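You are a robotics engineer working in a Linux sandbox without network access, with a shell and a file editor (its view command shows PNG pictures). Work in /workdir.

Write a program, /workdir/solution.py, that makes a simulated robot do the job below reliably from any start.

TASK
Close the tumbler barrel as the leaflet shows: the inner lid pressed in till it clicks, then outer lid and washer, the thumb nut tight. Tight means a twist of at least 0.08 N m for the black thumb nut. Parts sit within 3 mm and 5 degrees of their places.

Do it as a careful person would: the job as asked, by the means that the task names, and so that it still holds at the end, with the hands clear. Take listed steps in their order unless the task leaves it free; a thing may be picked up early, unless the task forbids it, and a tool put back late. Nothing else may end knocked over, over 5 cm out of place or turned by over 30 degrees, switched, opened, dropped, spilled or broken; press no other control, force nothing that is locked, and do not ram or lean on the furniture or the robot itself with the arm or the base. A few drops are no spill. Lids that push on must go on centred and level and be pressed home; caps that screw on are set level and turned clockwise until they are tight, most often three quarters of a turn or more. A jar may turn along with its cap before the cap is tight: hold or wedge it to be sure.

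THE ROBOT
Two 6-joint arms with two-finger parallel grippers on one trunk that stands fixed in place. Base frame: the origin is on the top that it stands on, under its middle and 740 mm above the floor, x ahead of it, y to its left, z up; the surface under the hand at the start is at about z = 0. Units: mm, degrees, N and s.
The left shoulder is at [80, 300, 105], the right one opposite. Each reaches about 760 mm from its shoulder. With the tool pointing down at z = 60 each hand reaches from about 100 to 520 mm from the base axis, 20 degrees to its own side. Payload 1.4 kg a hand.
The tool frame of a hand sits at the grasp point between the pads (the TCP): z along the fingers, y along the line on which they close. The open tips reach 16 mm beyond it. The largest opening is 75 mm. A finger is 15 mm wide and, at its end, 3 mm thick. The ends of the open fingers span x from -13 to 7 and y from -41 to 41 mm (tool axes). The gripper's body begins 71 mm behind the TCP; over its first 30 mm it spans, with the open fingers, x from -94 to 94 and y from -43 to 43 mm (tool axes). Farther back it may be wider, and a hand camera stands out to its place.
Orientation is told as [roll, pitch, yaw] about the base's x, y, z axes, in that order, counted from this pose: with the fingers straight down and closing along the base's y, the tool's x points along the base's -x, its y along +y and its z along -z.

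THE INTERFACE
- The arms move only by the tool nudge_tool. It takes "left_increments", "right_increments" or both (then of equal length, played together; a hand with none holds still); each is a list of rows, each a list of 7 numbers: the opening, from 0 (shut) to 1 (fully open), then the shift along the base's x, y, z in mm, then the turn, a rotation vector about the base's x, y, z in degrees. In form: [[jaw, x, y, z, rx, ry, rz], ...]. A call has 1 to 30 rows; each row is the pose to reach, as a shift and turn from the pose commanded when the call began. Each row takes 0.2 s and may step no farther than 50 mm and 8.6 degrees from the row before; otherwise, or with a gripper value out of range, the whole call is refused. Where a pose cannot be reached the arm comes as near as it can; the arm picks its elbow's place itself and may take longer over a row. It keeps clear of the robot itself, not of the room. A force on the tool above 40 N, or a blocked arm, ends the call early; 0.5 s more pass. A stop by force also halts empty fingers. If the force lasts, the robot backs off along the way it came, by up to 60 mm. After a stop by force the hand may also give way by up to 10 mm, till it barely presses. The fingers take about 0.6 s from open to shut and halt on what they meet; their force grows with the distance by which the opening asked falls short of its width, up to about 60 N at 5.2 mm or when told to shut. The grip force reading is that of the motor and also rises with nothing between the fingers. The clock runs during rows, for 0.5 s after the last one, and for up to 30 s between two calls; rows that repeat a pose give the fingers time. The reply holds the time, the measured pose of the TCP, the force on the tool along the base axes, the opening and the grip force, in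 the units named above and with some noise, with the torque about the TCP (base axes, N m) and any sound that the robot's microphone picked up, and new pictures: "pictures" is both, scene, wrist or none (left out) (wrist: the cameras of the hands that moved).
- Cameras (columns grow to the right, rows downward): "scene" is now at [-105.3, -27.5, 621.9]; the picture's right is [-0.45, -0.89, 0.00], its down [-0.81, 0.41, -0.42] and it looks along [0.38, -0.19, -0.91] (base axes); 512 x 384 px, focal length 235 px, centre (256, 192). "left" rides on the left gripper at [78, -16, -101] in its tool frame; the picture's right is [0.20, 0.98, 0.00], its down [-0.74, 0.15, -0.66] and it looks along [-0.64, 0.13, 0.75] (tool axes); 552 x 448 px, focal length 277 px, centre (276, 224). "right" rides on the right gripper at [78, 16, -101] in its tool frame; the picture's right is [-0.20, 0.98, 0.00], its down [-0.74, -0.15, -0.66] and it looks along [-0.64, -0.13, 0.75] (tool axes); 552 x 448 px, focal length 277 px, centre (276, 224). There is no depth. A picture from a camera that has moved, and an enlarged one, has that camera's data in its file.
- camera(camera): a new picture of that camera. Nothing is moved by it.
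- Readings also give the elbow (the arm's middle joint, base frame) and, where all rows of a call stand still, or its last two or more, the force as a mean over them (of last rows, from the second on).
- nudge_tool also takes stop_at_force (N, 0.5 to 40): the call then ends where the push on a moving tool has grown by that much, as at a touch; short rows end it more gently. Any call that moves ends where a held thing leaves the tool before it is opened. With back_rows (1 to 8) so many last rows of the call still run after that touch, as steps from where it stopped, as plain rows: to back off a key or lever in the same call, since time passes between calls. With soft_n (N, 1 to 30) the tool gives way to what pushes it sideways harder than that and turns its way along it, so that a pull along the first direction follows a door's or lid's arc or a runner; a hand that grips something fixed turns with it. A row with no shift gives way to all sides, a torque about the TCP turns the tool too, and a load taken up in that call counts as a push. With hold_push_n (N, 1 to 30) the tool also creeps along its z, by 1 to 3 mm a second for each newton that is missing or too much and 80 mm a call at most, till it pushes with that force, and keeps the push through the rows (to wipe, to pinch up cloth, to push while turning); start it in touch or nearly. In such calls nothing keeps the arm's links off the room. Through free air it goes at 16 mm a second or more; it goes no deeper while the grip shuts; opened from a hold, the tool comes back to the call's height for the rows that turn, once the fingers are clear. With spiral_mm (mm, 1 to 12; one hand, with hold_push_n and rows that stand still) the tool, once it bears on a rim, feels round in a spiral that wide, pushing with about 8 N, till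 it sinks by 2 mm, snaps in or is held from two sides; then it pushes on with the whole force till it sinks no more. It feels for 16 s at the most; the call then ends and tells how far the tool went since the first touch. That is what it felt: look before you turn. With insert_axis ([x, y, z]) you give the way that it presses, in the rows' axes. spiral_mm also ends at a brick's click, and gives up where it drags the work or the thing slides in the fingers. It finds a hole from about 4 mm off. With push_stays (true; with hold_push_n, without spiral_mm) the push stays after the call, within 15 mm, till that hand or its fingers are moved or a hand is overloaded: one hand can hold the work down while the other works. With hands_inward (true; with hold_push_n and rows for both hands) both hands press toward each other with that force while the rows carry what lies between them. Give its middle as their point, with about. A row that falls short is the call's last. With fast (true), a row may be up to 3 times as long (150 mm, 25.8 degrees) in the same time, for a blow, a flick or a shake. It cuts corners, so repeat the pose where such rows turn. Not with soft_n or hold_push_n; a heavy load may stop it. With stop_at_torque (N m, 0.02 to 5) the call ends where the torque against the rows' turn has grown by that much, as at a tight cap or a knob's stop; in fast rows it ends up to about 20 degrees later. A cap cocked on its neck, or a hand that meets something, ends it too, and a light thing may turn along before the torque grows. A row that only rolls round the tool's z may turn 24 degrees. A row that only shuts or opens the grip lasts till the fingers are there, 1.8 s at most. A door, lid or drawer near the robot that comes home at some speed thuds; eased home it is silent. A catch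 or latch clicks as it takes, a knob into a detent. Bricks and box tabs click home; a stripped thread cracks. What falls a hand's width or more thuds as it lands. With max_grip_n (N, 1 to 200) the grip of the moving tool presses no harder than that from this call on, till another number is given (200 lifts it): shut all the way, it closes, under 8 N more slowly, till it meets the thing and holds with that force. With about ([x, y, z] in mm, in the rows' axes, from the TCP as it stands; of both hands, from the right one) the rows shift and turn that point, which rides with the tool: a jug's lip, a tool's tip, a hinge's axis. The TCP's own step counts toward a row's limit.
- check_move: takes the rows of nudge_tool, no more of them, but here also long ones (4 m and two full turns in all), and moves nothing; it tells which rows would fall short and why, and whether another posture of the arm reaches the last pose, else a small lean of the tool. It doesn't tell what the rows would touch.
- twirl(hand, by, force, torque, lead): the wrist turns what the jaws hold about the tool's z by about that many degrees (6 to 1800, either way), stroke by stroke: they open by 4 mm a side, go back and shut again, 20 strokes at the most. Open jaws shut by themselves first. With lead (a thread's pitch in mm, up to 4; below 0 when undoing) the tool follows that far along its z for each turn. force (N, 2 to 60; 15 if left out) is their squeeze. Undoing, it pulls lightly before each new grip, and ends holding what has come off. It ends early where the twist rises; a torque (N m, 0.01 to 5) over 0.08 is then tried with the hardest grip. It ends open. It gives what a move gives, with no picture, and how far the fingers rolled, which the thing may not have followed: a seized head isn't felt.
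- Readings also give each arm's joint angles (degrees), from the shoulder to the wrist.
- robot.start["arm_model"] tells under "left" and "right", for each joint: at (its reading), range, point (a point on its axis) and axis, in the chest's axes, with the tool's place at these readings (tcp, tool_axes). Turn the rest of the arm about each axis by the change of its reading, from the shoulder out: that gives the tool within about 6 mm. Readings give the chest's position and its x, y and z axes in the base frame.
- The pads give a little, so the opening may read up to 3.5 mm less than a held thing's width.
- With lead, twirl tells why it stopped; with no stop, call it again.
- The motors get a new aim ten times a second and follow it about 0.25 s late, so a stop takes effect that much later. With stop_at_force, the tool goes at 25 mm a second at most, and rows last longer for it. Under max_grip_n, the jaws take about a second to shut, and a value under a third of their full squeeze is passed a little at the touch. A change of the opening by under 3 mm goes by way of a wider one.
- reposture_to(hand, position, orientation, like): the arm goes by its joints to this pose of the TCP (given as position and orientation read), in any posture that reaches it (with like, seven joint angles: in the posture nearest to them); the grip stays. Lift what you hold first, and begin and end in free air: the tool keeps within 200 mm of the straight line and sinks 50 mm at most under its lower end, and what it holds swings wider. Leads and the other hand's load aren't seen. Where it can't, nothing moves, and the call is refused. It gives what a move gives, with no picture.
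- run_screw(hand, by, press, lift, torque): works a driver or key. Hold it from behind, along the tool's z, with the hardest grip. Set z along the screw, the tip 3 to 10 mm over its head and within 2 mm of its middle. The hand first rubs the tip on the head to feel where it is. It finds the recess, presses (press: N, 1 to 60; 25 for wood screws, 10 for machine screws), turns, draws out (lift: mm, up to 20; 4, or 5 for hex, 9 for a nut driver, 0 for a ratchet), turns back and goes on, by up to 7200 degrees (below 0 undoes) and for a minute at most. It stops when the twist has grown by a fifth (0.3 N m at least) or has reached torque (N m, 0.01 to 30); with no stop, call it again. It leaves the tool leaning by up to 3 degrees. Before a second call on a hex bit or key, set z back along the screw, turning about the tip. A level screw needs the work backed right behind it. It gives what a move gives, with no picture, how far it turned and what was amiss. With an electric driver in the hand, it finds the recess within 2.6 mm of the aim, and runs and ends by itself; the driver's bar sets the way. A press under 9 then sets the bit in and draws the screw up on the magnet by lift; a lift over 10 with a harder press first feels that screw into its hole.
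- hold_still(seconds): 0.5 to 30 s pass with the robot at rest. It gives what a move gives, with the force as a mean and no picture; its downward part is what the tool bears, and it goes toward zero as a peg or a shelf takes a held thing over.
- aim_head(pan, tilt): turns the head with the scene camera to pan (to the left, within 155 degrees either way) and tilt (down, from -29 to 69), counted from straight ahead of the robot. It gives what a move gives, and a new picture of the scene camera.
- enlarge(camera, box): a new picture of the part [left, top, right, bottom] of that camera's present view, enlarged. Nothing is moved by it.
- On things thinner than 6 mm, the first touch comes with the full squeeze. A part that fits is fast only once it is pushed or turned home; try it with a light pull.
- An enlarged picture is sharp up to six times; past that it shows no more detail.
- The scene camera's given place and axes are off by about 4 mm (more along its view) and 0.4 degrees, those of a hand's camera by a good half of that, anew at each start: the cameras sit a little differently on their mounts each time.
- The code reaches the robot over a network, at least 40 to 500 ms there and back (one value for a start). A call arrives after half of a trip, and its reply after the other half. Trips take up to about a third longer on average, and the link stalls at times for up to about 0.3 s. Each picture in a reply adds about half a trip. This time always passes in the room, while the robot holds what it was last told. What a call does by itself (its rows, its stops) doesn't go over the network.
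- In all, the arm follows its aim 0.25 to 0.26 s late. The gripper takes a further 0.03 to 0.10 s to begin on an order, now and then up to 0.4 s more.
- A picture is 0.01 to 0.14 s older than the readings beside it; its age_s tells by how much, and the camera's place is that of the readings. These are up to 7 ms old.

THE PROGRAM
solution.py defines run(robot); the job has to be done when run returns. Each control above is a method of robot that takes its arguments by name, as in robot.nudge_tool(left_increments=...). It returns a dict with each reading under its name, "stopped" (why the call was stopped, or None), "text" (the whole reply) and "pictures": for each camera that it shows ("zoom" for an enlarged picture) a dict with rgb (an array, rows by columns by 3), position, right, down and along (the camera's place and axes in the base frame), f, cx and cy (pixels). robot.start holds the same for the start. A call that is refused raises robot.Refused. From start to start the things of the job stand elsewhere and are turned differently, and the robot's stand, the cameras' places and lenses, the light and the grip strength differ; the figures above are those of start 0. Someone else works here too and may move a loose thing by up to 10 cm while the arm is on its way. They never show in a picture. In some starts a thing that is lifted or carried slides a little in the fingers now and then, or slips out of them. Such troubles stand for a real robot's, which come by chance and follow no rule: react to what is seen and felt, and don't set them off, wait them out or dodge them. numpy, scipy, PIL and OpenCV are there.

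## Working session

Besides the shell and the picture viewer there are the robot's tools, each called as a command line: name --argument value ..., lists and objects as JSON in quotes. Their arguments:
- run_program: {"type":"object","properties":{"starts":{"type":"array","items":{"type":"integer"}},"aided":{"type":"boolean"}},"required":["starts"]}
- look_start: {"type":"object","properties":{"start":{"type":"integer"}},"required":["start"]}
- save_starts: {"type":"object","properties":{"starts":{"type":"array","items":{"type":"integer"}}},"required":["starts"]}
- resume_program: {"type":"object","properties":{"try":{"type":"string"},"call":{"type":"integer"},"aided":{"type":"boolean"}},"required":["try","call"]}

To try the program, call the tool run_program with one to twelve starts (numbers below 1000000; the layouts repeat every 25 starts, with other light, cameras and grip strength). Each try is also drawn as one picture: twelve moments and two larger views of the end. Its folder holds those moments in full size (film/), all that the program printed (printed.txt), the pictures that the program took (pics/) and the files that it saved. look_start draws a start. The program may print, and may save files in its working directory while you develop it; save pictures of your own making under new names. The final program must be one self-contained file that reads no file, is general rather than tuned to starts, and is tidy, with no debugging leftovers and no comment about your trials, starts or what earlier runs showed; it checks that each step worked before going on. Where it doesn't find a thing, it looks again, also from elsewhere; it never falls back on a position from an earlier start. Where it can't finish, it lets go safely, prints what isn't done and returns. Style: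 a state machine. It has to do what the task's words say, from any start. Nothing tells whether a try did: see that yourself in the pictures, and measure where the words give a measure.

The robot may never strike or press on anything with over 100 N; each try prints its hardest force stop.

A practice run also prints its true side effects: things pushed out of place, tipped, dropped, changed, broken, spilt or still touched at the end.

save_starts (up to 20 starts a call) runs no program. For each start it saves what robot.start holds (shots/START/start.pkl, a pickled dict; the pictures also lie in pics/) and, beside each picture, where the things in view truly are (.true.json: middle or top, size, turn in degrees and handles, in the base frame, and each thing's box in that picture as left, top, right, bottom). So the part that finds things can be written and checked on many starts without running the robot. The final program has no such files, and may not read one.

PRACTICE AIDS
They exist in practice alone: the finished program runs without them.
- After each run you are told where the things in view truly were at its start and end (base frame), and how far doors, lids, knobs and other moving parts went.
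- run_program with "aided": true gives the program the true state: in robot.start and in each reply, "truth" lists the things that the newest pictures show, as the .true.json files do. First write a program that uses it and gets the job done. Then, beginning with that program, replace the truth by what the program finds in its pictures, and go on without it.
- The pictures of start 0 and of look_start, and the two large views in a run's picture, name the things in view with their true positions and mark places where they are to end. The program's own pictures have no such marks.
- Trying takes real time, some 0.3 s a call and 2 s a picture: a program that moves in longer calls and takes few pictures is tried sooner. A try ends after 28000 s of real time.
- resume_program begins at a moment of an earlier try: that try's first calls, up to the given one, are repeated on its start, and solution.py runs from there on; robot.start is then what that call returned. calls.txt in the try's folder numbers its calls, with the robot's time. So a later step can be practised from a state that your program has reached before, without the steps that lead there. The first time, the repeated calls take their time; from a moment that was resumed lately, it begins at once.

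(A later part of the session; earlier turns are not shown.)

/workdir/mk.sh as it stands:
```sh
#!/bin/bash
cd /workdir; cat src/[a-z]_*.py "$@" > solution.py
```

```bash
cd /workdir && cat src/h_hand.py src/f_room.py
```

```text
# ---------------------------------------------------------------- a hand with its camera

EYE_AXES = {"right": Rotation.from_matrix([[-0.203, 0.9792, 0], [-0.7386, -0.1531, -0.6566],
                                           [-0.6429, -0.1332, 0.7543]]).as_matrix()}
EYE_AXES["left"] = EYE_AXES["right"] * [[-1, 1, -1], [1, -1, 1], [1, -1, 1]]
EYE_PLACE = {"right": np.array([78.25, 16.2, -100.05]), "left": np.array([78.25, -16.2, -100.05])}
# The finger on the side of +y, from its pad: corners of its body, and edges (from, to, outward) that the camera sees.
FINGER = np.array([(x, y, z) for z, back, thick in ((15, -6, 2.5), (-1, -19, 5.5), (-25, -36, 10), (-62, -80, 17))
                   for x in (back, 6.5) for y in (0, thick)], float)
FINGER_EDGES = np.array([[(-18.4, 0, -1), (-8.8, 0, 10), (-1, -1, 1)], [(-4, 0, 14.9), (4, 0, 14.9), (0, 0, 1)],
                         [(6.5, 7.94, -15), (6.5, 3.56, 8), (0, 1, 0)]])
GOOD_FIT, FAIR_FIT = 0.55, 0.45
YAWS = np.arange(-180, 180, 6.0)
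PLAY = 20.0                             # how much wider than a part the fingers open


class Hand(Arm):
    """An arm that looks at things with its own camera, and learns the errors of its readings from that."""

    def __init__(self, robot, side, room):
        super().__init__(robot, side, room)
        self.eye = EYE_PLACE[side].copy()
        self.lens = View(robot.start["pictures"][side])
        self.lens.pos, self.lens.axes = EYE_PLACE[side], EYE_AXES[side]
        self.eye_known = False
        self.marks, self.misfit = [], 0.0       # what it has seen, and how badly the errors explain that
        self.lookouts = []                      # the joints at which it has taken its bearings

    @property
    def ready(self):
        return len(self.lookouts) >= 3

    def both_fingers(self, points):
        points = points + [0, float(self.read("grip_width")) / 2, 0]
        return points, points * [1, -1, 1]

    def snap(self, point, radius):
        """An enlarged picture of a ball, all in the tool frame, and the joints at which it was taken."""
        box = self.lens.box(point + EYE_PLACE[self.side] - self.eye, radius)
        if box is None:
            return None, None
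        view = View(self.robot.enlarge(camera=self.side, box=box)["pictures"]["zoom"])
        axes = view.axes.T @ EYE_AXES[self.side]
        joints = inverse(self.side, axes, view.pos - axes @ EYE_PLACE[self.side])
        view.pos, view.axes = self.eye, EYE_AXES[self.side]
        return view, joints

    def find_eye(self):
        """Measures where the camera sits on the hand, from the edges of the open fingers."""
        view, _ = self.snap(np.array([-5.0, 0.0, 0.0]), 50)
        view.pos = EYE_PLACE[self.side]
        begin, end, outward = (np.repeat(FINGER_EDGES[:, k], 12, 0) for k in range(3))
        points = begin + (end - begin) * np.tile(np.linspace(0, 1, 12), 3)[:, None]
        points, ahead, outside = (np.vstack(self.both_fingers(points + 0.01 * way)) for way in (0, end - begin, outward))
        scale, kinds = view.scale(points[0]), np.full(len(points), "dark")
        for span in (7, 6, 5, 4, 3, 2, 1.5, 1, 1):
            pixels = view.project(points)
            normals = (view.project(ahead) - pixels)[:, ::-1] * [1, -1]
            normals *= (np.sign((normals * (view.project(outside) - pixels)).sum(1)) / np.hypot(*normals.T))[:, None]
            offset, strength = find_edges(view, pixels, normals, kinds, span * scale)
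            jacobian = np.stack([((view.project(points - 0.01 * e) - pixels) * normals).sum(1) for e in np.eye(3)], 1)
            jacobian, offset, change = jacobian * 100 / scale, offset / scale, np.zeros(3)
            for width in (1, 0.5, 0.3, 0.2):
                w = np.clip(strength / 0.2, 0, 1) / (1 + ((offset - jacobian @ change) / (width * span)) ** 2) ** 2
                change = np.linalg.solve((jacobian.T * w) @ jacobian + 0.01 * np.eye(3), (jacobian.T * w) @ offset)
            view.pos = view.pos + change
        if w.mean() > 0.4 and norm(view.pos - EYE_PLACE[self.side]) < 12:
            self.eye, self.eye_known = view.pos, True

    def fit_errors(self):
        """The errors of the readings with which each part is seen at one place from everywhere, and the misfit."""
        joints, points, directions, doubts = (np.array([mark[k] for mark in self.marks]) for k in range(4))
        stays = [mark[4] for mark in self.marks]
        groups = [(stay, np.array([s is stay for s in stays])) for stay in dict.fromkeys(stays)]

        def misfit(x):
            axes, tcp = self.pose(joints, USUAL_ERRORS + x * ERROR_SIZES)
            seen = np.hstack([tcp + np.einsum("nij,nj->ni", axes, points),
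                              np.degrees(np.einsum("nij,nj->ni", axes[:, :2], directions))])
            parts = [x]
            for stay, rows in groups:
                values = np.vstack([seen[rows], stay.values])
                spread = np.vstack([doubts[rows], stay.doubts])
                off = ((values - np.average(values, 0, spread ** -2.0)) / spread).ravel()
                parts.append(off * np.sqrt(2 / (1 + np.sqrt(1 + off ** 2 / 4))))
            return np.concatenate(parts)

        fit = least_squares(misfit, (self.errors - USUAL_ERRORS) / ERROR_SIZES)
        return USUAL_ERRORS + fit.x * ERROR_SIZES, 2 * fit.cost

    def hide_hand(self, view, spare=None):
        for finger in self.both_fingers(FINGER):
            view.block(finger)
        if self.load is not None and self.load[0] is not spare:
            load, held = self.load
            view.block(np.concatenate([circle(held, load.radius + 0.7, z) for z in (0, load.shoulder)]))

    def look(self, shape, guess, spread, tilt_doubt=10.0, height_doubt=30.0, rises=(0.0,)):
        """Finds a part near the guess. Gives it in the tool frame, with the joints of that moment."""
        local = guess.within(*self.pose())
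        view, joints = self.snap(local.at(shape.shoulder * 0.6), np.hypot(shape.radius, shape.shoulder * 0.4) + spread + 2)
        if view is None:
            return Sighting(local.foot, local.axis), self.joints
        self.hide_hand(view, shape)
        in_hand = self.load is not None and self.load[0] is shape
        return locate(view, shape, local, spread, tilt_doubt, height_doubt, rises, any_colour=in_hand), joints

    def find(self, shape, guess, *doubts):
        """Like look, but gives the part in the base frame."""
        seen, joints = self.look(shape, guess, *doubts)
        return seen.moved(*self.pose(joints))

    def sight(self, shape, spread):
        """Looks at a part where the room has it, and notes what is seen. Gives the sighting, or None."""
        room = self.room
        guess, stay = room.parts[shape], room.stays[shape]
        rises = (0.0,) if spread < 12 else (-spread / 2, 0.0, spread / 2)
        seen, joints = self.look(shape, guess, spread, 10 if stay.level or shape is WASHER else 20, 30, rises)
        pose = seen.moved(*self.pose(joints))
        expected = norm(pose.foot - guess.foot) < 4 and angle(pose.axis, guess.axis) < 3
        if seen.support < (FAIR_FIT if expected else GOOD_FIT) or seen.seen < 0.55:
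            return None
        if shape is WASHER:
            if stay.level:
                line = pose.at(1) - Sighting(self.eye).moved(*self.pose(joints)).foot
                pose = Sighting(pose.at(1) - UP + line * (guess.foot[2] + 1 - pose.at(1)[2]) / line[2], UP, pose.support)
            room.parts[shape] = pose
            if self.ready:
                return pose
        point = seen.at(shape.shoulder)
        off, lean = norm(point - self.eye) * (0.002 + 0.03 / shape.radius), 0.2 + 20 / shape.radius
        if shape is WASHER:
            off, lean = 3 * off, 15.0
        self.marks.append([joints, point, seen.axis, [off, off, off, lean, lean], stay])
        fit = self.fit_errors()
        if fit[1] > self.misfit + 25:           # more than the arm's errors can explain: the part has been moved
            room.put(shape, pose)
            self.marks[-1][-1] = room.stays[shape]
            fit = self.fit_errors()
        self.errors, self.misfit = fit
        return room.update(shape, seen.moved(*self.pose(joints)))

    def in_view(self, joints, shape, pose):
        """Whether the camera would have a free view of a part, for one or many sets of joints."""
        axes, tcp = self.pose(joints)
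        rim = np.concatenate([circle(pose, shape.radius, z, 6) for z in (0, shape.shoulder)])
        local = np.einsum("...ji,...kj->...ki", axes, rim - tcp[..., None, :])
        pixels = self.lens.project(local)
        free = self.lens.shows(pixels, 12).all(-1) & (np.linalg.norm(local - self.eye, axis=-1).max(-1) < 380)
        rays = local - self.eye
        rays /= np.linalg.norm(rays, axis=-1, keepdims=True)
        screens = [(np.array([x, y * (self.opening / 2 + 3), z]), r)
                   for x, z, r in ((0, 10, 6), (-8, -5, 13), (-20, -30, 24)) for y in (1, -1)]
        if self.load is not None:
            screens.append((self.load[1].at(self.load[0].shoulder), self.load[0].radius))
        hidden = np.any([np.linalg.norm(np.cross(rays, p - self.eye), axis=-1) < r for p, r in screens], 0)
        eye, top = (tcp + axes @ self.eye)[..., None, :], pose.at(shape.shoulder + 3)
        line = top + (eye - top) * np.linspace(0.1, 0.8, 8)[:, None]
        steep = (eye - top)[..., 0, :] @ pose.axis > 0.7 * np.linalg.norm(eye - top, axis=-1)[..., 0]
        ignore = (shape, *(s for s, p in self.room.parts.items() if norm((p.foot - pose.foot)[:2]) < 8))
        return free & steep & (hidden.mean(-1) < 0.2) & (self.room.to_things(line, ignore).min(-1) > 0.6 * shape.radius)

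    def overview(self):
        """The camera's whole picture in the base frame, with the fingers and the load hidden."""
        view = View(self.robot.camera(camera=self.side)["pictures"][self.side])
        view.pos, view.axes = self.eye, EYE_AXES[self.side]
        self.hide_hand(view)
        view.block(grid([-90, 5], [-45, 45], [-62, -80]))
        axes, tcp = self.pose()
        view.pos, view.axes = tcp + axes @ view.pos, view.axes @ axes.T
        return view

    def viewpoint(self, shape, pose, near=None, unlike=(), lowest=30):
        """Joints from which a part is well seen, near the given ones or unlike some others; None if there are none."""
        chance, count = self.chance, 5000
        axes = (spin(2, chance.uniform(-180, 180, count)) @ spin(1, chance.uniform(-40, 8, count) * chance.random(count))
                @ spin(0, chance.normal(0, 5, count)) @ DOWN)
        sideways = 30 if self.load is None else 40 + 1.6 * self.load[0].radius
        local = chance.uniform([-50, -sideways, lowest], [25, sideways, 190], (count, 3))
        joints = self.joints_for(axes, pose.at(shape.shoulder) - np.einsum("nij,nj->ni", axes, local))
        fits = joint_room(joints) > 2
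        joints, local = joints[fits], local[fits]
        if len(joints):
            fits = self.in_view(joints, shape, pose)
            joints, local = joints[fits], local[fits]
        if not len(joints):
            return None
        gap = self.clearance(joints)
        cost = 0.25 * np.linalg.norm(local, axis=1) + 4 * np.maximum(self.margin - gap, 0)
        cost += np.linalg.norm((joints - (self.joints if near is None else near)) * [1, 1, 1, 1, 1, 0.5], axis=1) * (
            0.1 if near is None else 1.0)
        if len(unlike):
            apart = np.linalg.norm((joints[:, None] - np.array(unlike)) * [1, 0.5, 0.5, 1, 1, 1], axis=2).min(1)
            cost -= np.minimum(apart, 90)
        cost[gap < 0.7 * self.margin] = np.inf
        return joints[cost.argmin()] if np.isfinite(cost.min()) else None

    def get_bearings(self):
        """Learns the camera's place and the arm's errors by looking at the large parts from several sides."""
        room = self.room
        self.set_opening(FULL_OPENING)
        large = [shape for shape in (room.barrel, INNER, OUTER, UPTURNED) if shape in room.parts]
        large.sort(key=lambda shape: abs(norm(room.parts[shape].foot - ARM_AXIS[self.side]) - 280))
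        for shape in large * 3 + [shape for shape in (NUT, WASHER) if shape in room.parts] * 3:
            if not self.eye_known:
                self.find_eye()
            joints = self.viewpoint(shape, room.parts[shape], unlike=self.lookouts)
            if joints is None:
                continue
            self.travel(joints)
            if not self.eye_known:
                continue
            others = [s for s in large if s is not shape and self.in_view(self.joints, s, room.parts[s])]
            sighted = [self.sight(s, 15 if len(self.marks) > 1 else 45) for s in [shape] + others[:1]]
            if any(sighted):
                self.lookouts.append(joints)
                self.margin = (30.0, 22.0, 18.0)[len(self.lookouts) - 1]
            if sighted[0] is None and shape is room.barrel:
                self.miss(shape)
            if self.ready:
                return
        raise Trouble(f"the {self.side} hand's camera does not find the parts")

    def miss(self, shape):
        self.room.forget(shape)
        raise Trouble(f"the {shape.name} is not where it was")

    # -- taking and placing

    def rate_stances(self, shape, held, target, yaws, rises, ignore=()):
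        """Merit of bringing a part, held like that, to the target at each yaw; -inf where it cannot be done."""
        axes, tcp = stance(held, target, yaws)
        joints = self.joints_for(axes, tcp + np.multiply.outer(rises, target.axis)[:, None])
        opening = shape.grip.width + PLAY
        room = joint_room(joints).min(0)
        gap = self.clearance(joints, (shape, *ignore), opening, ground=False).min(0)
        tips = np.vstack([(FINGER[:8] + [0, y / 2, 0]) * [1, side, 1] for side in (1, -1) for y in (opening, shape.grip.width)])
        ground = self.room.to_ground(tcp[:, None] + tips @ axes.transpose(0, 2, 1)).min(1)
        merit = (np.minimum(room, 12) + np.minimum(gap, 25) + 4 * np.minimum(ground, 3)
                 - np.maximum(40 - self.to_barred(joints).min(0), 0) - np.abs(joints[0, :, 4:]) @ [0.1, 0.04])
        return np.where((room > 0) & (gap > 1) & (ground > 0.2), merit, -np.inf)

    def best_yaw(self, shape, held, target, rises, ignore=()):
        """The best yaw for a stance and its merit."""
        merits = self.rate_stances(shape, held, target, YAWS, rises, ignore)
        if shape is WASHER and self.room.on_rib(target):
            askew = np.abs(wrap(2 * (YAWS + 90 - self.room.board[2])) / 2)
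            merits = np.where(askew < 25, merits - 0.6 * askew, -np.inf)
        return YAWS[merits.argmax()], merits.max()

    def wheel(self, held, target, start, end, pace=8.0, force=0.0, **options):
        """Turns the tool about a part's axis from one yaw to another, pushing down the axis all the way."""
        yaws = np.r_[np.linspace(start, end, int(abs(end - start) / pace) + 2)[1:], end]
        joints = self.leading(self.joints_for(*stance(held, target, yaws)), -target.axis * force)
        return self.play(self.steps_to(joints, self.aim), **options)

    def grip(self, shape, force=None):
        """Shuts the fingers; tells whether they hold something as wide as the part's grip."""
        self.set_opening(0.0, max_grip_n=force or shape.grip.force)
        return self.holds(shape)

    def release(self):
        """Takes the push off the load and opens the fingers; gives where the load is left."""
        self.ease()
        (shape, held), self.load = self.load, None
        pose = held.moved(*self.pose())
        self.set_opening(shape.grip.width + 14)
        return pose

    def holds(self, shape):
        return max(shape.grip.width - 4.5, 0.3) < self.read("grip_width") < shape.grip.width + 2.5

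    def measure_load(self):
        """Measures how the part sits in the fingers, where it may have slid. Tells whether it is seen there."""
        shape, held = self.load
        tries = ((held, 4, 10), (Sighting(held.at(-6), held.axis), 4, 10), (held, 12, 20))
        best = Sighting(held.foot, held.axis)
        for guess, spread, lean in tries if self.holds(shape) else ():
            seen, _ = self.look(shape, guess.moved(*self.pose()), spread, lean)
            best = max(best, seen, key=lambda pose: pose.support)
            if best.support > GOOD_FIT:
                break
        if shape is NUT:                        # the pads square it up, better than its outline tells
            best = Sighting(best.at(9) - 9 * unit(best.axis * [1, 0, 1]), best.axis * [1, 0, 1], best.support)
        if best.support > FAIR_FIT:
            self.load = shape, best
        return best.support > FAIR_FIT

    def check_load(self):
        """How the part sits in the fingers."""
        if not self.measure_load():
            raise Trouble(f"the {self.load[0].name} is not in the hand as it should be")
        return self.load[1]


def nominal_hold(shape, tilt=0, flat=False):
    """A part in the tool frame, when the fingers take it while they lean outward by `tilt`.
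    They cannot reach below a part that lies flat."""
    sin, cos = np.sin(np.radians(tilt)), np.cos(np.radians(tilt))
    axis = np.array([-sin, 0, -cos])
    tips = max(shape.grip.tips, 0.3) if flat else shape.grip.tips
    return Sighting([0, shape.grip.off, TIP - 4] - axis * (tips + 4 * cos + 5 * abs(sin)), axis)


def yaw_of(held, target, axes):
    """The yaw of the stance that is nearest to these tool axes."""
    about_up = swing(target.axis, UP) @ axes @ DOWN @ swing(UP, DOWN @ held.axis)
    return float(np.degrees(np.arctan2(about_up[1, 0], about_up[0, 0])))


def stance(held, target, yaw):
    """The tool's axes and TCP that put a part, held like that, at the target."""
    axes = swing(UP, target.axis) @ spin(2, yaw) @ swing(DOWN @ held.axis, UP) @ DOWN
    return axes, target.foot - axes @ held.foot

# ---------------------------------------------------------------- what stands in the way

POLE = (np.array([0.0, 0.0, 0.0]), np.array([-130.0, 0.0, 620.0]), 30.0)
BEHIND_POLE = np.array([[-300.0, 0, 300], [260, 2, 300]])       # an arm that reached through here would be trapped


def to_segment(points, a, b):
    along = np.clip(((points - a) * (b - a)).sum(-1) / ((b - a) ** 2).sum(-1), 0, 1)
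    return np.linalg.norm(points - a - along[..., None] * (b - a), axis=-1)


def to_box(points, middle, half):
    over = np.abs(points - middle) - half
    return np.linalg.norm(np.maximum(over, 0), axis=-1) + np.minimum(over.max(-1), 0)


def to_post(points, foot, radius, top):
    """Distance to an upright cylinder."""
    out, up = np.hypot(points[..., 0] - foot[0], points[..., 1] - foot[1]) - radius, points[..., 2] - top
    return np.hypot(np.maximum(out, 0), np.maximum(up, 0)) + np.minimum(np.maximum(out, up), 0)


def own_frame(points, place):
    """Points in the frame of a thing at (x, y, yaw)."""
    return (points - place * [1, 1, 0]) @ spin(2, place[2])


class Stay:
    """What is known beforehand about a part for as long as it lies still: its place and lean, and their doubts."""

    def __init__(self, shape, pose, doubt, level):
        self.level = level
        self.values = np.r_[pose.at(shape.shoulder), 0, 0]
        self.doubts = np.array([doubt, doubt, 0.4, 0.15, 0.15] if level else [doubt, doubt, 8, 30, 30])


class Room:
    """The things on the table, as far as they are known."""

    def __init__(self):
        self.leaflet = self.board = None
        self.parts, self.stays = {}, {}
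        self.stale = set()              # parts that are no longer where they were last seen
        self.rib = None                 # where the washer lay
        self.misses = []                # places where a part was taken to be, and was not
        self.barrel = BARREL            # its shape with what has been put on it
        self.heard = ""

    @property
    def clicked(self):
        """Whether the inner lid has been heard to click in, and not to pop out again."""
        return self.heard.rfind("snap") > self.heard.rfind("pop")

    def rebuild(self, shape):
        """Notes that a part has become one with the barrel."""
        self.parts[shape], self.stays[shape] = self.parts.pop(self.barrel), self.stays.pop(self.barrel)
        self.barrel = shape

    def forget(self, shape):
        """Notes that a part is not where it was taken to be."""
        if shape is self.barrel:
            self.stale.add(shape)
        else:
            self.misses.append((shape, self.parts.pop(shape).foot))

    def knows(self, shape):
        return shape in self.parts and shape not in self.stale or shape is OUTER and UPTURNED in self.parts

    def often_missed(self, shape, pose):
        return sum(missed is shape and norm(foot - pose.foot) < 15 for missed, foot in self.misses) > 1

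    def on_barrel(self, pose):
        barrel = self.parts.get(self.barrel)
        return barrel is not None and pose.foot[2] > 50 and norm((pose.foot - barrel.foot)[:2]) < 55

    def put(self, shape, pose, doubt=50.0):
        """Notes a new resting place of a part."""
        past = float(self.past_board(pose.foot))
        flat = past < -0.6 * shape.radius - 6 or past > shape.radius + 6
        on_rib = shape is WASHER and self.on_rib(pose)
        ground = RIB_TOP if on_rib else self.ground(pose.foot)
        upright = angle(pose.axis, UP) < (25 if shape is WASHER else 5) and abs(pose.foot[2] - ground) < 6
        level = on_rib or flat and (upright or shape is self.barrel)
        if level:
            pose = Sighting([*pose.at(shape.shoulder / 2)[:2], ground], UP, pose.support)
        self.parts[shape], self.stays[shape] = pose, Stay(shape, pose, doubt, level)
        self.stale.discard(shape)
        if on_rib:
            self.rib = pose.foot

    def update(self, shape, pose):
        """Notes a better measure of a part that has not been moved far."""
        if self.stays[shape].level and angle(pose.axis, UP) < 4:
            pose = Sighting(pose.at(shape.shoulder) - UP * shape.shoulder, UP, pose.support)
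        self.parts[shape] = pose
        return pose

    def block_fixtures(self, view):
        """Hides the leaflet, the pole and the arms' feet in a picture."""
        if self.leaflet is not None:
            corners = [(x, y, z) for x in (-214, 214) for y, z in ((-98, 2), (55, 270), (98, 2))]
            view.block(laid_out(np.array(corners, float), self.leaflet[None])[0])
        view.block(balls=[(*(POLE[1] * t), 44 if t == 0 else 20) for t in np.linspace(0, 0.8, 40)])
        for axis in ARM_AXIS.values():
            view.block(axis + grid([-36, 36], [-98, 98], [4]), [(*axis[:2], z, 45) for z in (30, 70, 110)])

    def to_leaflet(self, points):
        if self.leaflet is None:
            return np.full(points.shape[:-1], 1e3)
        x, y, z = np.moveaxis(own_frame(points, self.leaflet), -1, 0)
        section = np.max([0.5 * z - 0.866 * (y + 96.5), 0.988 * (y - 98) + 0.155 * z, z - 266], 0)
        return np.where(section > 0, np.hypot(section, np.maximum(np.abs(x) - 210, 0)),
                        np.maximum(section, np.abs(x) - 210))

    def past_board(self, points):
        """How far points lie outside the board's outline; negative inside."""
        if self.board is None:
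            return np.full(np.shape(points)[:-1], 1e3)
        return to_box(own_frame(np.asarray(points), self.board)[..., :2], 0, BOARD_HALF)

    def ground(self, points):
        return np.where(self.past_board(points) < 0, BOARD_TOP, 0.0)

    def rested(self, shape, pose, eye):
        """Moves a sighting along the line of sight till the part rests on what is under it."""
        sight = pose.at(shape.shoulder) - eye
        for _ in range(2):
            under = np.concatenate([circle(pose, shape.radius * part, 0) for part in (0.3, 0.6, 0.9)])
            gap = np.sort(under[:, 2] - self.ground(under))[1]
            if shape is WASHER and self.on_rib(pose):
                gap = pose.foot[2] - RIB_TOP
            pose = Sighting(pose.foot - sight * gap / sight[2], pose.axis, pose.support, pose.seen)
        return pose

    def on_rib(self, pose):
        return (self.board is not None and pose.foot[2] < 2 * RIB_TOP
                and norm(np.abs(own_frame(pose.foot, self.board)[:2]) - RIB_PLACE) < 20)

    def hints(self, shape):
        """Where a part is likely to lie."""
        if shape is not WASHER or self.board is None:
            return []
        return laid_out(grid(*np.outer(RIB_PLACE, [-1, 1]), [RIB_TOP]), self.board[None])[0]

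    def could_lie(self, shape, pose):
        """Whether a sighting on the table is to be believed."""
        return (self.to_fixtures(pose.at(10)) > 0 and min(norm(pose.foot - axis) for axis in ARM_AXIS.values()) < 620
                and (shape is not WASHER or angle(pose.axis, UP) < 30) and not self.often_missed(shape, pose))

    def free_spots(self, shape):
        """Flat places between the things on the table where a part can be set down."""
        corners = [*ARM_AXIS.values(), *(part.foot for part in self.parts.values() if part.foot[2] < 50)]
        corners += list(laid_out(grid(*np.outer(BOARD_HALF, [-1, 1]), [0]), self.board[None])[0])
        corners += list(laid_out(grid([-210, 210], [-96], [0]), self.leaflet[None])[0])
        table = cv2.convexHull(np.array(corners, np.float32)[:, :2].copy())
        spots = grid(*(np.arange(low, high, 25.0) for low, high in WORK_AREA.T), [0])
        spots[:, 2] = self.ground(spots)
        free = (np.abs(self.past_board(spots)) > shape.radius + 8) & (self.to_things(spots, (shape,)) > shape.radius + 18)
        return [spot for spot in spots[free] if cv2.pointPolygonTest(table, (spot[0], spot[1]), True) > shape.radius]

    def to_ground(self, points):
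        over_board = np.hypot(np.maximum(self.past_board(points), 0), np.maximum(points[..., 2] - BOARD_TOP, 0))
        return np.minimum(points[..., 2], over_board)

    def to_fixtures(self, points):
        distance = np.minimum(self.to_leaflet(points), to_segment(points, *POLE[:2]) - POLE[2])
        distance = np.minimum(distance, to_post(points, POLE[0], 45, 120))
        distance = np.minimum(distance, to_box(points, *BEHIND_POLE))
        for axis in ARM_AXIS.values():
            distance = np.minimum(distance, to_post(points, axis, 45, 140))
            distance = np.minimum(distance, to_box(points, axis, [38, 100, 8]))
        return distance

    def to_things(self, points, ignore=()):
        distance = self.to_fixtures(points)
        if self.rib is not None and WASHER not in ignore:
            distance = np.minimum(distance, to_post(points, self.rib, 16, RIB_TOP))
        for shape, part in self.parts.items():
            if shape not in ignore:
                for radius, top in shape.bulk:
                    rise = radius * np.hypot(*part.axis[:2])
                    distance = np.minimum(distance, to_post(points, part.at(top), radius, part.at(top)[2] + rise))
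        return distance
```

```bash
cd /workdir && cat mkres.py devtools.py && ls runs | tail -20 && cat x1.py && grep -n "pop\|snap" runs/024_start63/calls.txt | head; tail -5 runs/025_start63/printed.txt
```

```text
# mkres.py run call [extra.py]: solution.py resumes with the job's state at that call
import pickle,sys,subprocess
S=[s for s in pickle.load(open(f'runs/{sys.argv[1]}/log.pkl','rb'))['snaps'] if s[0]==int(sys.argv[2])][-1]
open('res.py','w').write(f'RESUME=({S[1]!r},{S[2]!r})\n'); print(S[:2],len(S[2]))
subprocess.run(['./mk.sh','devtools.py','res.py']+sys.argv[3:])

import pickle,time,traceback,io,base64,zlib
LOGF=open('log.txt','w'); CALLS=[]; LOOKS=[]; ROB=[None]; SNAPS=[]; JOB=[None]; RESUME=None; HOOKS={}
np.set_printoptions(precision=2,suppress=True,linewidth=200)
def P(*a): print(f'[{len(CALLS)}]',*a,file=LOGF); LOGF.flush()
GN={id(v):k for k,v in list(globals().items()) if isinstance(v,Shape) or (isinstance(v,type) and v.__module__==View.__module__)}
class Spy:
    def __init__(s,robot): s._r=robot; s.start=robot.start; s.Refused=robot.Refused; s.truth={}; ROB[0]=s
    def __getattr__(s,n):
        if n.startswith('_'): raise AttributeError(n)
        f=getattr(s._r,n)
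        def g(**k):
            try: r=f(**k)
            except s.Refused as e:
                CALLS.append((n,k,{'refused':str(e)})); P('REFUSED',e); raise
            CALLS.append((n,k,{a:b for a,b in r.items() if a!='pictures'}))
            for o in r.get('truth') or []: s.truth[o['name']]=o
            if r.get('stopped'): P('STOP',r['stopped'][:200])
            if r.get('heard'): P('HEARD',r['heard'])
            if 'spiral_mm' in k: P('SPIRAL',r['text'][-400:].replace('\n',' | '))
            return r
        return g
_locate=locate
def locate(view,shape,guess,*a,**k):
    p=_locate(view,shape,guess,*a,**k)
    if view.size[0]<600 and a[0]>0:
        h=JOB[0] and JOB[0].hand
        LOOKS.append(dict(call=len(CALLS),name=GN[id(shape)],jpg=cv2.imencode('.png',view.rgb.astype(np.uint8))[1],pos=view.pos,axes=view.axes,f=view.f,centre=view.centre,blocked=np.packbits(view.blocked),guess=(guess.foot,guess.axis),args=a,fit=(p.foot,p.axis,p.support,p.seen),hand=h and (h.side,h.joints,*h.pose()),held=bool(h and h.load and h.load[0] is shape)))
        w=p.moved(*h.pose()).foot if view.pos[2]<0 else p.foot
        P(' look',len(LOOKS)-1,GN[id(shape)],'foot',p.foot,'off',p.foot-guess.foot,f'tilt {angle(p.axis,guess.axis):.1f} sup {p.support:.2f} seen {p.seen:.2f} at',w)
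    return p
def dump():
    pickle.dump(dict(calls=CALLS,looks=LOOKS,snaps=SNAPS),open('log.pkl','wb'))
def T(name):
    o=ROB[0].truth.get(name); return o and (o['centre'],o['yaw'],o['tilt'],o['foot_top_z'])
def S(h,t=''):
    a,p=h.pose(); P(t,'tcp',p,f'roll {h.joints[5]:.0f}','F',np.array(h.reading.get(h.side+'_mean force',h.read('ft_force'))),'M',h.read('ft_torque'),'w',h.read('grip_width'))
class Pk(pickle.Pickler):
    def persistent_id(s,o):
        if o is ROB[0]: return 'robot'
        if isinstance(o,dict) and 'pictures' in o: return 'reading'
        if isinstance(o,np.ndarray) and o.size>100000: return ('zeros',o.shape,str(o.dtype))
        return GN.get(id(o))
class Un(pickle.Unpickler):
    def persistent_load(s,k): return ROB[0] if k=='robot' else ROB[0].start if k=='reading' else np.zeros(k[1],k[2]) if isinstance(k,tuple) else globals()[k]
def snap(job):
    b=io.BytesIO(); Pk(b).dump(job); return base64.b64encode(zlib.compress(b.getvalue())).decode()
DEPTH=[0]
def logged(name):
    f=getattr(Job,name)
    def g(self):
        if not DEPTH[0]:
            SNAPS.append((len(CALLS),name,snap(self)))
            P('==',name,self.todo and GN[id(self.part)],self.hand.side,f"t={self.hand.reading['t']:.0f}")
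        DEPTH[0]+=1
        try:
            if name in HOOKS: HOOKS[name](self)
            r=f(self)
        except Trouble as e:
            P('TROUBLE',e); raise
        except Exception: P(traceback.format_exc()[-900:]); raise
        finally: DEPTH[0]-=1
        if name=='survey': P({s.name:p.foot.round(0).tolist() for s,p in self.room.parts.items()},self.room.board)
        if name=='choose': P('tilt',self.tilt,'aside',self.aside and self.aside.foot,'err',self.hand.errors)
        return r
    g.__name__=name; setattr(Job,name,g)
for n in 'survey sweep search_barrel choose pick set_aside turn_over carry insert press let_go inspect screw finish recover give_up'.split(): logged(n)
_lower=Arm.lower
def lower(s,*a,**k):
    r=_lower(s,*a,**k); S(s,f'lowered, left {r:.1f}'); return r
Arm.lower=lower
_sink=Arm.sink
def sink(s,*a,**k):
    r=_sink(s,*a,**k); S(s,f'sunk, left {r:.1f}'); return r
Arm.sink=sink
_fe=Hand.fit_errors
def fe(s):
    r=_fe(s)
    if r[1]>s.misfit+15: P(f'MISFIT +{r[1]-s.misfit:.0f} marks {len(s.marks)}')
    return r
Hand.fit_errors=fe
_wheel=Hand.wheel
def wheel(s,held,tg,a,b,*c,**k):
    r=_wheel(s,held,tg,a,b,*c,**k); S(s,f'wheel {a:.0f}>{b:.0f} at {yaw_of(held,tg,s.pose()[0]):.0f}')
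    if k and s.robot.truth: P(T('black thumb nut'),T('tumbler barrel')[:2],T('inner lid')[1],T('outer lid')[1])
    return r
Hand.wheel=wheel
_sits=Job.sits
def sits(s,p):
    r=_sits(s,p); P('SITS',s.part.name,r,p.foot-s.seat().foot,f'tilt {angle(p.axis,s.seat().axis):.1f} sup {p.support:.2f}'); return r
Job.sits=sits
def run(robot):
    robot=Spy(robot)
    try:
        if RESUME:
            job=JOB[0]=Un(io.BytesIO(zlib.decompress(base64.b64decode(RESUME[1])))).load()
            r=robot.hold_still(seconds=0.5)
            for h in job.hands:
                h.reading=r; h.__dict__.setdefault('barred',[]); h.__dict__.setdefault('vias',np.array([PARKED[h.side]]*2))
                if 'lookouts' not in h.__dict__:
                    h.chance=np.random.default_rng(0); h.eye_known=h.__dict__['ready']; h.lookouts=[h.joints]*3*h.eye_known; h.misfit=_fe(h)[1] if h.marks else 0.
            for o,d in ((job,dict(origin=None,tries=0)),(job.room,dict(stale=set(),rib=None))):
                for k,v in d.items(): o.__dict__.setdefault(k,v)
            job.run(getattr(job,RESUME[0]))
        else:
            job=JOB[0]=Job(robot); job.run(job.survey)
    except Exception: P(traceback.format_exc()[-1200:]); print('EXC')
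    dump()
018_start69
018_start70
018_start72
018_start73
018_start76
018_start79
019_start0
020_start0
021_start54
022_start54
023_start54
024_start63
024_start70
024_start72
024_start73
024_start94
024_start95
024_start96
024_start97
025_start63
_pl=Arm.play
NT=[0]
def pl(s,rows,**k):
    if len(rows)==16 and not np.any(np.array(rows)[:,3:]):
        NT[0]+=1
        S(s,'before draw'); s.robot.camera(camera=s.side); P(T('outer lid'))
        r=_pl(s,rows,**k); S(s,'after draw'); s.robot.camera(camera=s.side); P(T('outer lid'))
        return r
    return _pl(s,rows,**k)
Arm.play=pl
def stop(j):
    if j.part is WASHER or j.troubles>4 or j.part is OUTER or NT[0]>=3: dump(); raise SystemExit
HOOKS['choose']=stop
Trouble: the inner lid does not click
Trouble: the inner lid does not click
Trouble: the inner lid does not click
Trouble: the inner lid does not click
Not done: the thumb nut tightened
```

```bash
cd /workdir && grep -n "HEARD\|==\|TROUBLE" runs/024_start63/log.txt | sed -n 1,80p; echo; sed -n 1,60p runs/025_start63/log.txt | cut -c1-220
```

```text
1:[0] == survey INNER right t=0
3:[9] == choose INNER right t=10
8:[17] == choose INNER right t=57
10:[17] == pick INNER right t=57
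15:[29] == carry INNER right t=72
16:[30] TROUBLE the right arm fell short
17:[30] == recover INNER right t=77
18:[31] == set_aside INNER right t=80
21:[44] == choose INNER right t=95
23:[44] == pick INNER right t=95
28:[58] == carry INNER right t=110
32:[63] == insert INNER right t=119
46:[119] == press INNER right t=177
47:[128] TROUBLE the inner lid does not click
48:[128] == recover INNER right t=187
49:[131] == set_aside INNER right t=193
52:[145] == choose INNER right t=210
54:[145] == pick INNER right t=210
59:[157] == carry INNER right t=222
63:[162] == insert INNER right t=232
68:[180] == press INNER right t=250
69:[182] HEARD snap
70:[182] == let_go INNER right t=253
71:[185] == inspect INNER right t=257
75:[187] == choose OUTER right t=257
77:[187] == pick OUTER right t=257
82:[202] == carry OUTER right t=279
86:[207] == insert OUTER right t=291
91:[221] == let_go OUTER right t=305
92:[224] == inspect OUTER right t=309
96:[226] == choose WASHER right t=309
98:[226] == pick WASHER right t=309
103:[240] == carry WASHER right t=328
107:[245] == insert WASHER right t=335
113:[266] == let_go WASHER right t=355
114:[269] == inspect WASHER right t=360
118:[271] == choose NUT right t=360
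120:[271] == pick NUT right t=360
123:[279] TROUBLE the right arm was held up
124:[279] == recover NUT right t=374
125:[281] == choose NUT right t=378
127:[281] == pick NUT right t=378
132:[293] == carry NUT right t=391
136:[298] == insert NUT right t=404
139:[315] HEARD pop
143:[317] == screw NUT right t=422
146:[337] TROUBLE the inner lid does not click
147:[337] == recover NUT right t=448
148:[341] == search_barrel NUT right t=454
153:[346] == choose NUT right t=459
155:[346] == pick NUT right t=459
159:[355] == screw NUT right t=474
162:[373] TROUBLE the inner lid does not click
163:[373] == recover NUT right t=498
164:[377] == search_barrel NUT right t=505
169:[382] == choose NUT right t=510
171:[382] == pick NUT right t=510
175:[391] == screw NUT right t=525
178:[413] TROUBLE the inner lid does not click
179:[413] == recover NUT right t=554
180:[417] == search_barrel NUT right t=560
185:[422] == choose NUT right t=565
187:[422] == pick NUT right t=565
191:[431] == screw NUT right t=581
194:[454] TROUBLE the inner lid does not click
195:[454] == recover NUT right t=609
196:[458] == search_barrel NUT right t=616
201:[463] == choose NUT right t=621
203:[463] == pick NUT right t=621
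207:[472] == screw NUT right t=634
210:[496] TROUBLE the inner lid does not click
211:[496] == recover NUT right t=666
212:[500] == search_barrel NUT right t=672
217:[505] == choose NUT right t=677
219:[505] == pick NUT right t=677
223:[517] == screw NUT right t=692
227:[533] TROUBLE the right arm was stopped: stopped in row 3 (right hand): the force on the tool passed its limit at 40 N (the readings are from after the stop); the commanded pose is now the measured one
228:[533] == recover NUT right t=714
229:[535] == search_barrel NUT right t=717
234:[540] == choose NUT right t=722

[1] == screw NUT right t=424
[6] wheel -169>-166 at -166 tcp [   8.23 -158.28  122.34] roll 73 F [ 0.3 -0.8  0. ] M [ 0.05  0.01 -0.07] w 41.1
[7]  look 0 NUT foot [ 1.12  0.25 19.43] off [ 0.84 -0.09 -0.12] tilt 0.1 sup 0.74 seen 1.00 at [   9.34 -158.32  102.91]
[13] wheel -166>-346 at 15 tcp [   7.74 -159.54  120.8 ] roll -75 F [3.  1.5 5.3] M [0.15 0.04 0.09] w 26.4
[13] ([9.0, -151.0, 109.0], 85.0, 0, [102.0, 116.0]) ([9.0, -151.0, 40.0], 121.0) -167.0 15.0
[16] wheel 15>198 at -163 tcp [   8.71 -157.07  122.56] roll 76 F [0.4 1.7 0.4] M [ 0.05  0.04 -0.04] w 39.4
[17]  look 1 NUT foot [-0.56  1.66 20.44] off [-0.53 -0.33  0.78] tilt 0.1 sup 0.74 seen 1.00 at [   8.64 -158.71  102.11]
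[27] wheel 198>18 at 18 tcp [   8.54 -158.16  119.09] roll -72 F [0.2 1.7 4.2] M [-0.04  0.03  0.03] w 26.2
[27] ([8.0, -151.0, 108.0], -92.0, 0, [101.0, 116.0]) ([9.0, -151.0, 40.0], 121.0) -170.0 15.0
[30] wheel 18>198 at -162 tcp [   6.65 -154.68  123.04] roll 76 F [0.9 1.7 1.1] M [ 0.02  0.02 -0.03] w 39.2
[31]  look 2 NUT foot [ 0.23  3.95 21.  ] off [-0.01 -0.93 -0.01] tilt 0.1 sup 0.77 seen 1.00 at [   8.   -158.16  102.  ]
[42] wheel 198>18 at 19 tcp [   7.99 -158.06  119.59] roll -72 F [2.9 3.8 8.1] M [-0.05 -0.04  0.09] w 26.4
[42] ([9.0, -151.0, 108.0], 89.0, 0, [101.0, 115.0]) ([9.0, -151.0, 40.0], 121.0) -173.0 15.0
[45] wheel 19>199 at -162 tcp [   7.17 -155.58  122.72] roll 76 F [-0.3  0.9  1.1] M [ 0.03  0.03 -0.02] w 39.4
[46]  look 3 NUT foot [ 0.16  2.85 21.1 ] off [ 0.41 -0.73  0.16] tilt 0.2 sup 0.77 seen 1.00 at [   8.12 -158.    101.59]
[64] TROUBLE the inner lid does not click
[64] == recover NUT right t=528
[69] == search_barrel NUT right t=535
[72]  look 4 WITH_OUTER foot [  6.99   2.79 143.02] off [-0.58 -2.06  0.43] tilt 0.3 sup 0.65 seen 1.00 at [   9.94 -158.12   -0.74]
[73]  look 5 CLOSED foot [  6.98   2.81 143.  ] off [-0.59 -2.04  0.41] tilt 0.3 sup 0.66 seen 1.00 at [   9.92 -158.11   -0.72]
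[74]  look 6 NUT foot [-13.43  -3.29  44.86] off [-1.28 -0.45 -5.33] tilt 0.4 sup 0.77 seen 1.00 at [  10.12 -158.64   99.7 ]
[74] SITS thumb nut False [-0.18 -0.28  5.42] tilt 0.5 sup 0.77
[74] == choose NUT right t=540
[74] tilt 0 aside None err [ 0.09 -0.32  0.25  1.01 -1.13 -3.28 -1.83 -4.42 -7.51  0.33]
[74] == pick NUT right t=540
[77]  look 7 NUT foot [ 0.67  1.79 58.04] off [-0.82  1.07  0.29] tilt 1.4 sup 0.82 seen 1.00 at [   8.84 -158.13   99.35]
[79]  look 8 NUT foot [-0.76  0.08 35.42] off [-0.12  0.16  0.06] tilt 0.3 sup 0.84 seen 1.00 at [   8.7  -158.27   99.43]
[82] lowered, left 0.2 tcp [   8.58 -158.36  119.24] roll -16 F [-1.6  1.6  0.5] M [ 0.   -0.04  0.  ] w 47.3
[83] == screw NUT right t=554
[86] wheel 84>195 at -166 tcp [   9.87 -157.8   118.84] roll 74 F [ 4.  -2.3 -3.6] M [ 0.08  0.1  -0.08] w 41.4
[87]  look 9 NUT foot [-0.64  0.16 18.57] off [ 0.5  -0.47 -1.47] tilt 0.2 sup 0.82 seen 1.00 at [   9.21 -157.91  100.27]
[92] wheel 195>15 at 15 tcp [   8.15 -159.44  117.93] roll -75 F [0.4 1.1 4.6] M [0.06 0.11 0.03] w 26.4
[92] ([9.0, -152.0, 106.0], -91.0, 0, [99.0, 113.0]) ([9.0, -151.0, 40.0], 121.0) -172.0 15.0
[95] wheel 15>192 at -168 tcp [   7.46 -157.98  120.4 ] roll 71 F [-0.5  2.2  1.3] M [ 0.06 -0.02 -0.04] w 39.4
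[96]  look 10 NUT foot [ 1.04  1.03 20.77] off [-0.85 -0.44  0.56] tilt 0.3 sup 0.80 seen 1.00 at [   8.56 -158.72   99.62]
[105] wheel 192>12 at 13 tcp [   8.59 -159.14  117.17] roll -77 F [-0.4  1.   4.7] M [-0.1   0.1   0.05] w 26.4
[105] ([9.0, -152.0, 106.0], 88.0, 0, [99.0, 113.0]) ([9.0, -151.0, 40.0], 121.0) -172.0 15.0
[108] wheel 13>196 at -165 tcp [   7.91 -157.61  120.37] roll 74 F [ 2.3 -0.5 -2.1] M [ 0.06  0.15 -0.06] w 39.4
[109]  look 11 NUT foot [ 0.96  1.82 21.23] off [0.89 0.03 0.58] tilt 0.3 sup 0.85 seen 1.00 at [   9.27 -158.94   99.13]
[114] wheel 196>16 at 16 tcp [   9.34 -159.28  115.71] roll -74 F [0.  0.6 5.6] M [ 0.11 -0.01 -0.02] w 26.4
[114] ([9.0, -152.0, 105.0], -92.0, 0, [98.0, 112.0]) ([9.0, -151.0, 40.0], 121.0) -172.0 15.0
[117] wheel 16>193 at -167 tcp [   9.53 -158.57  116.93] roll 72 F [-1.4  1.3  0.4] M [ 0.02 -0.02 -0.03] w 39.4
[118]  look 12 NUT foot [-0.48  0.19 18.28] off [ 0.25 -0.31  0.18] tilt 0.3 sup 0.84 seen 1.00 at [   9.04 -158.9    98.65]
[138] TROUBLE the inner lid does not click
[138] == recover NUT right t=650
[141] == search_barrel NUT right t=656
[144]  look 13 WITH_OUTER foot [-10.38  -6.44 144.14] off [-0.53  1.42  0.15] tilt 0.7 sup 0.66 seen 1.00 at [   8.88 -157.76   -0.89]
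[145]  look 14 CLOSED foot [-10.31  -6.46 143.91] off [-0.46  1.4  -0.08] tilt 0.7 sup 0.77 seen 1.00 at [   8.87 -157.84   -0.67]
[146]  look 15 NUT foot [-16.03  -6.11  45.04] off [ 0.13  0.88 -4.04] tilt 0.3 sup 0.79 seen 1.00 at [   8.74 -159.02   98.36]
[146] SITS thumb nut False [-0.44 -0.3   4.03] tilt 0.3 sup 0.79
[146] == choose NUT right t=661
[146] tilt 0 aside None err [ 0.09 -0.32  0.23  1.03 -1.12 -3.27 -1.84 -4.43 -7.52  0.33]
[146] == pick NUT right t=661
[149]  look 16 NUT foot [ 1.82  0.08 58.67] off [-0.2  -0.06  0.21] tilt 0.9 sup 0.81 seen 1.00 at [   9.33 -159.04   98.15]
[151]  look 17 NUT foot [-1.38  1.23 36.31] off [-0.68  0.15  0.13] tilt 1.2 sup 0.81 seen 1.00 at [   8.96 -158.45   97.95]
[155] lowered, left -2.2 tcp [   8.9  -158.47  115.03] roll -16 F [-0.5  0.8  1.3] M [-0.03 -0.03 -0.06] w 47.1
[156] == screw NUT right t=676
[159] wheel 84>195 at -165 tcp [   8.42 -158.07  117.52] roll 74 F [-0.2  1.8  1.1] M [ 0.01  0.03 -0.02] w 41.1
[160]  look 18 NUT foot [ 0.53  0.63 18.99] off [ 0.52 -0.07 -1.26] tilt 0.2 sup 0.84 seen 1.00 at [   8.94 -158.33   98.52]
[166] wheel 195>15 at 16 tcp [   8.79 -158.81  116.86] roll -74 F [-0.6  0.1  4.3] M [0.15 0.11 0.06] w 26.2
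```

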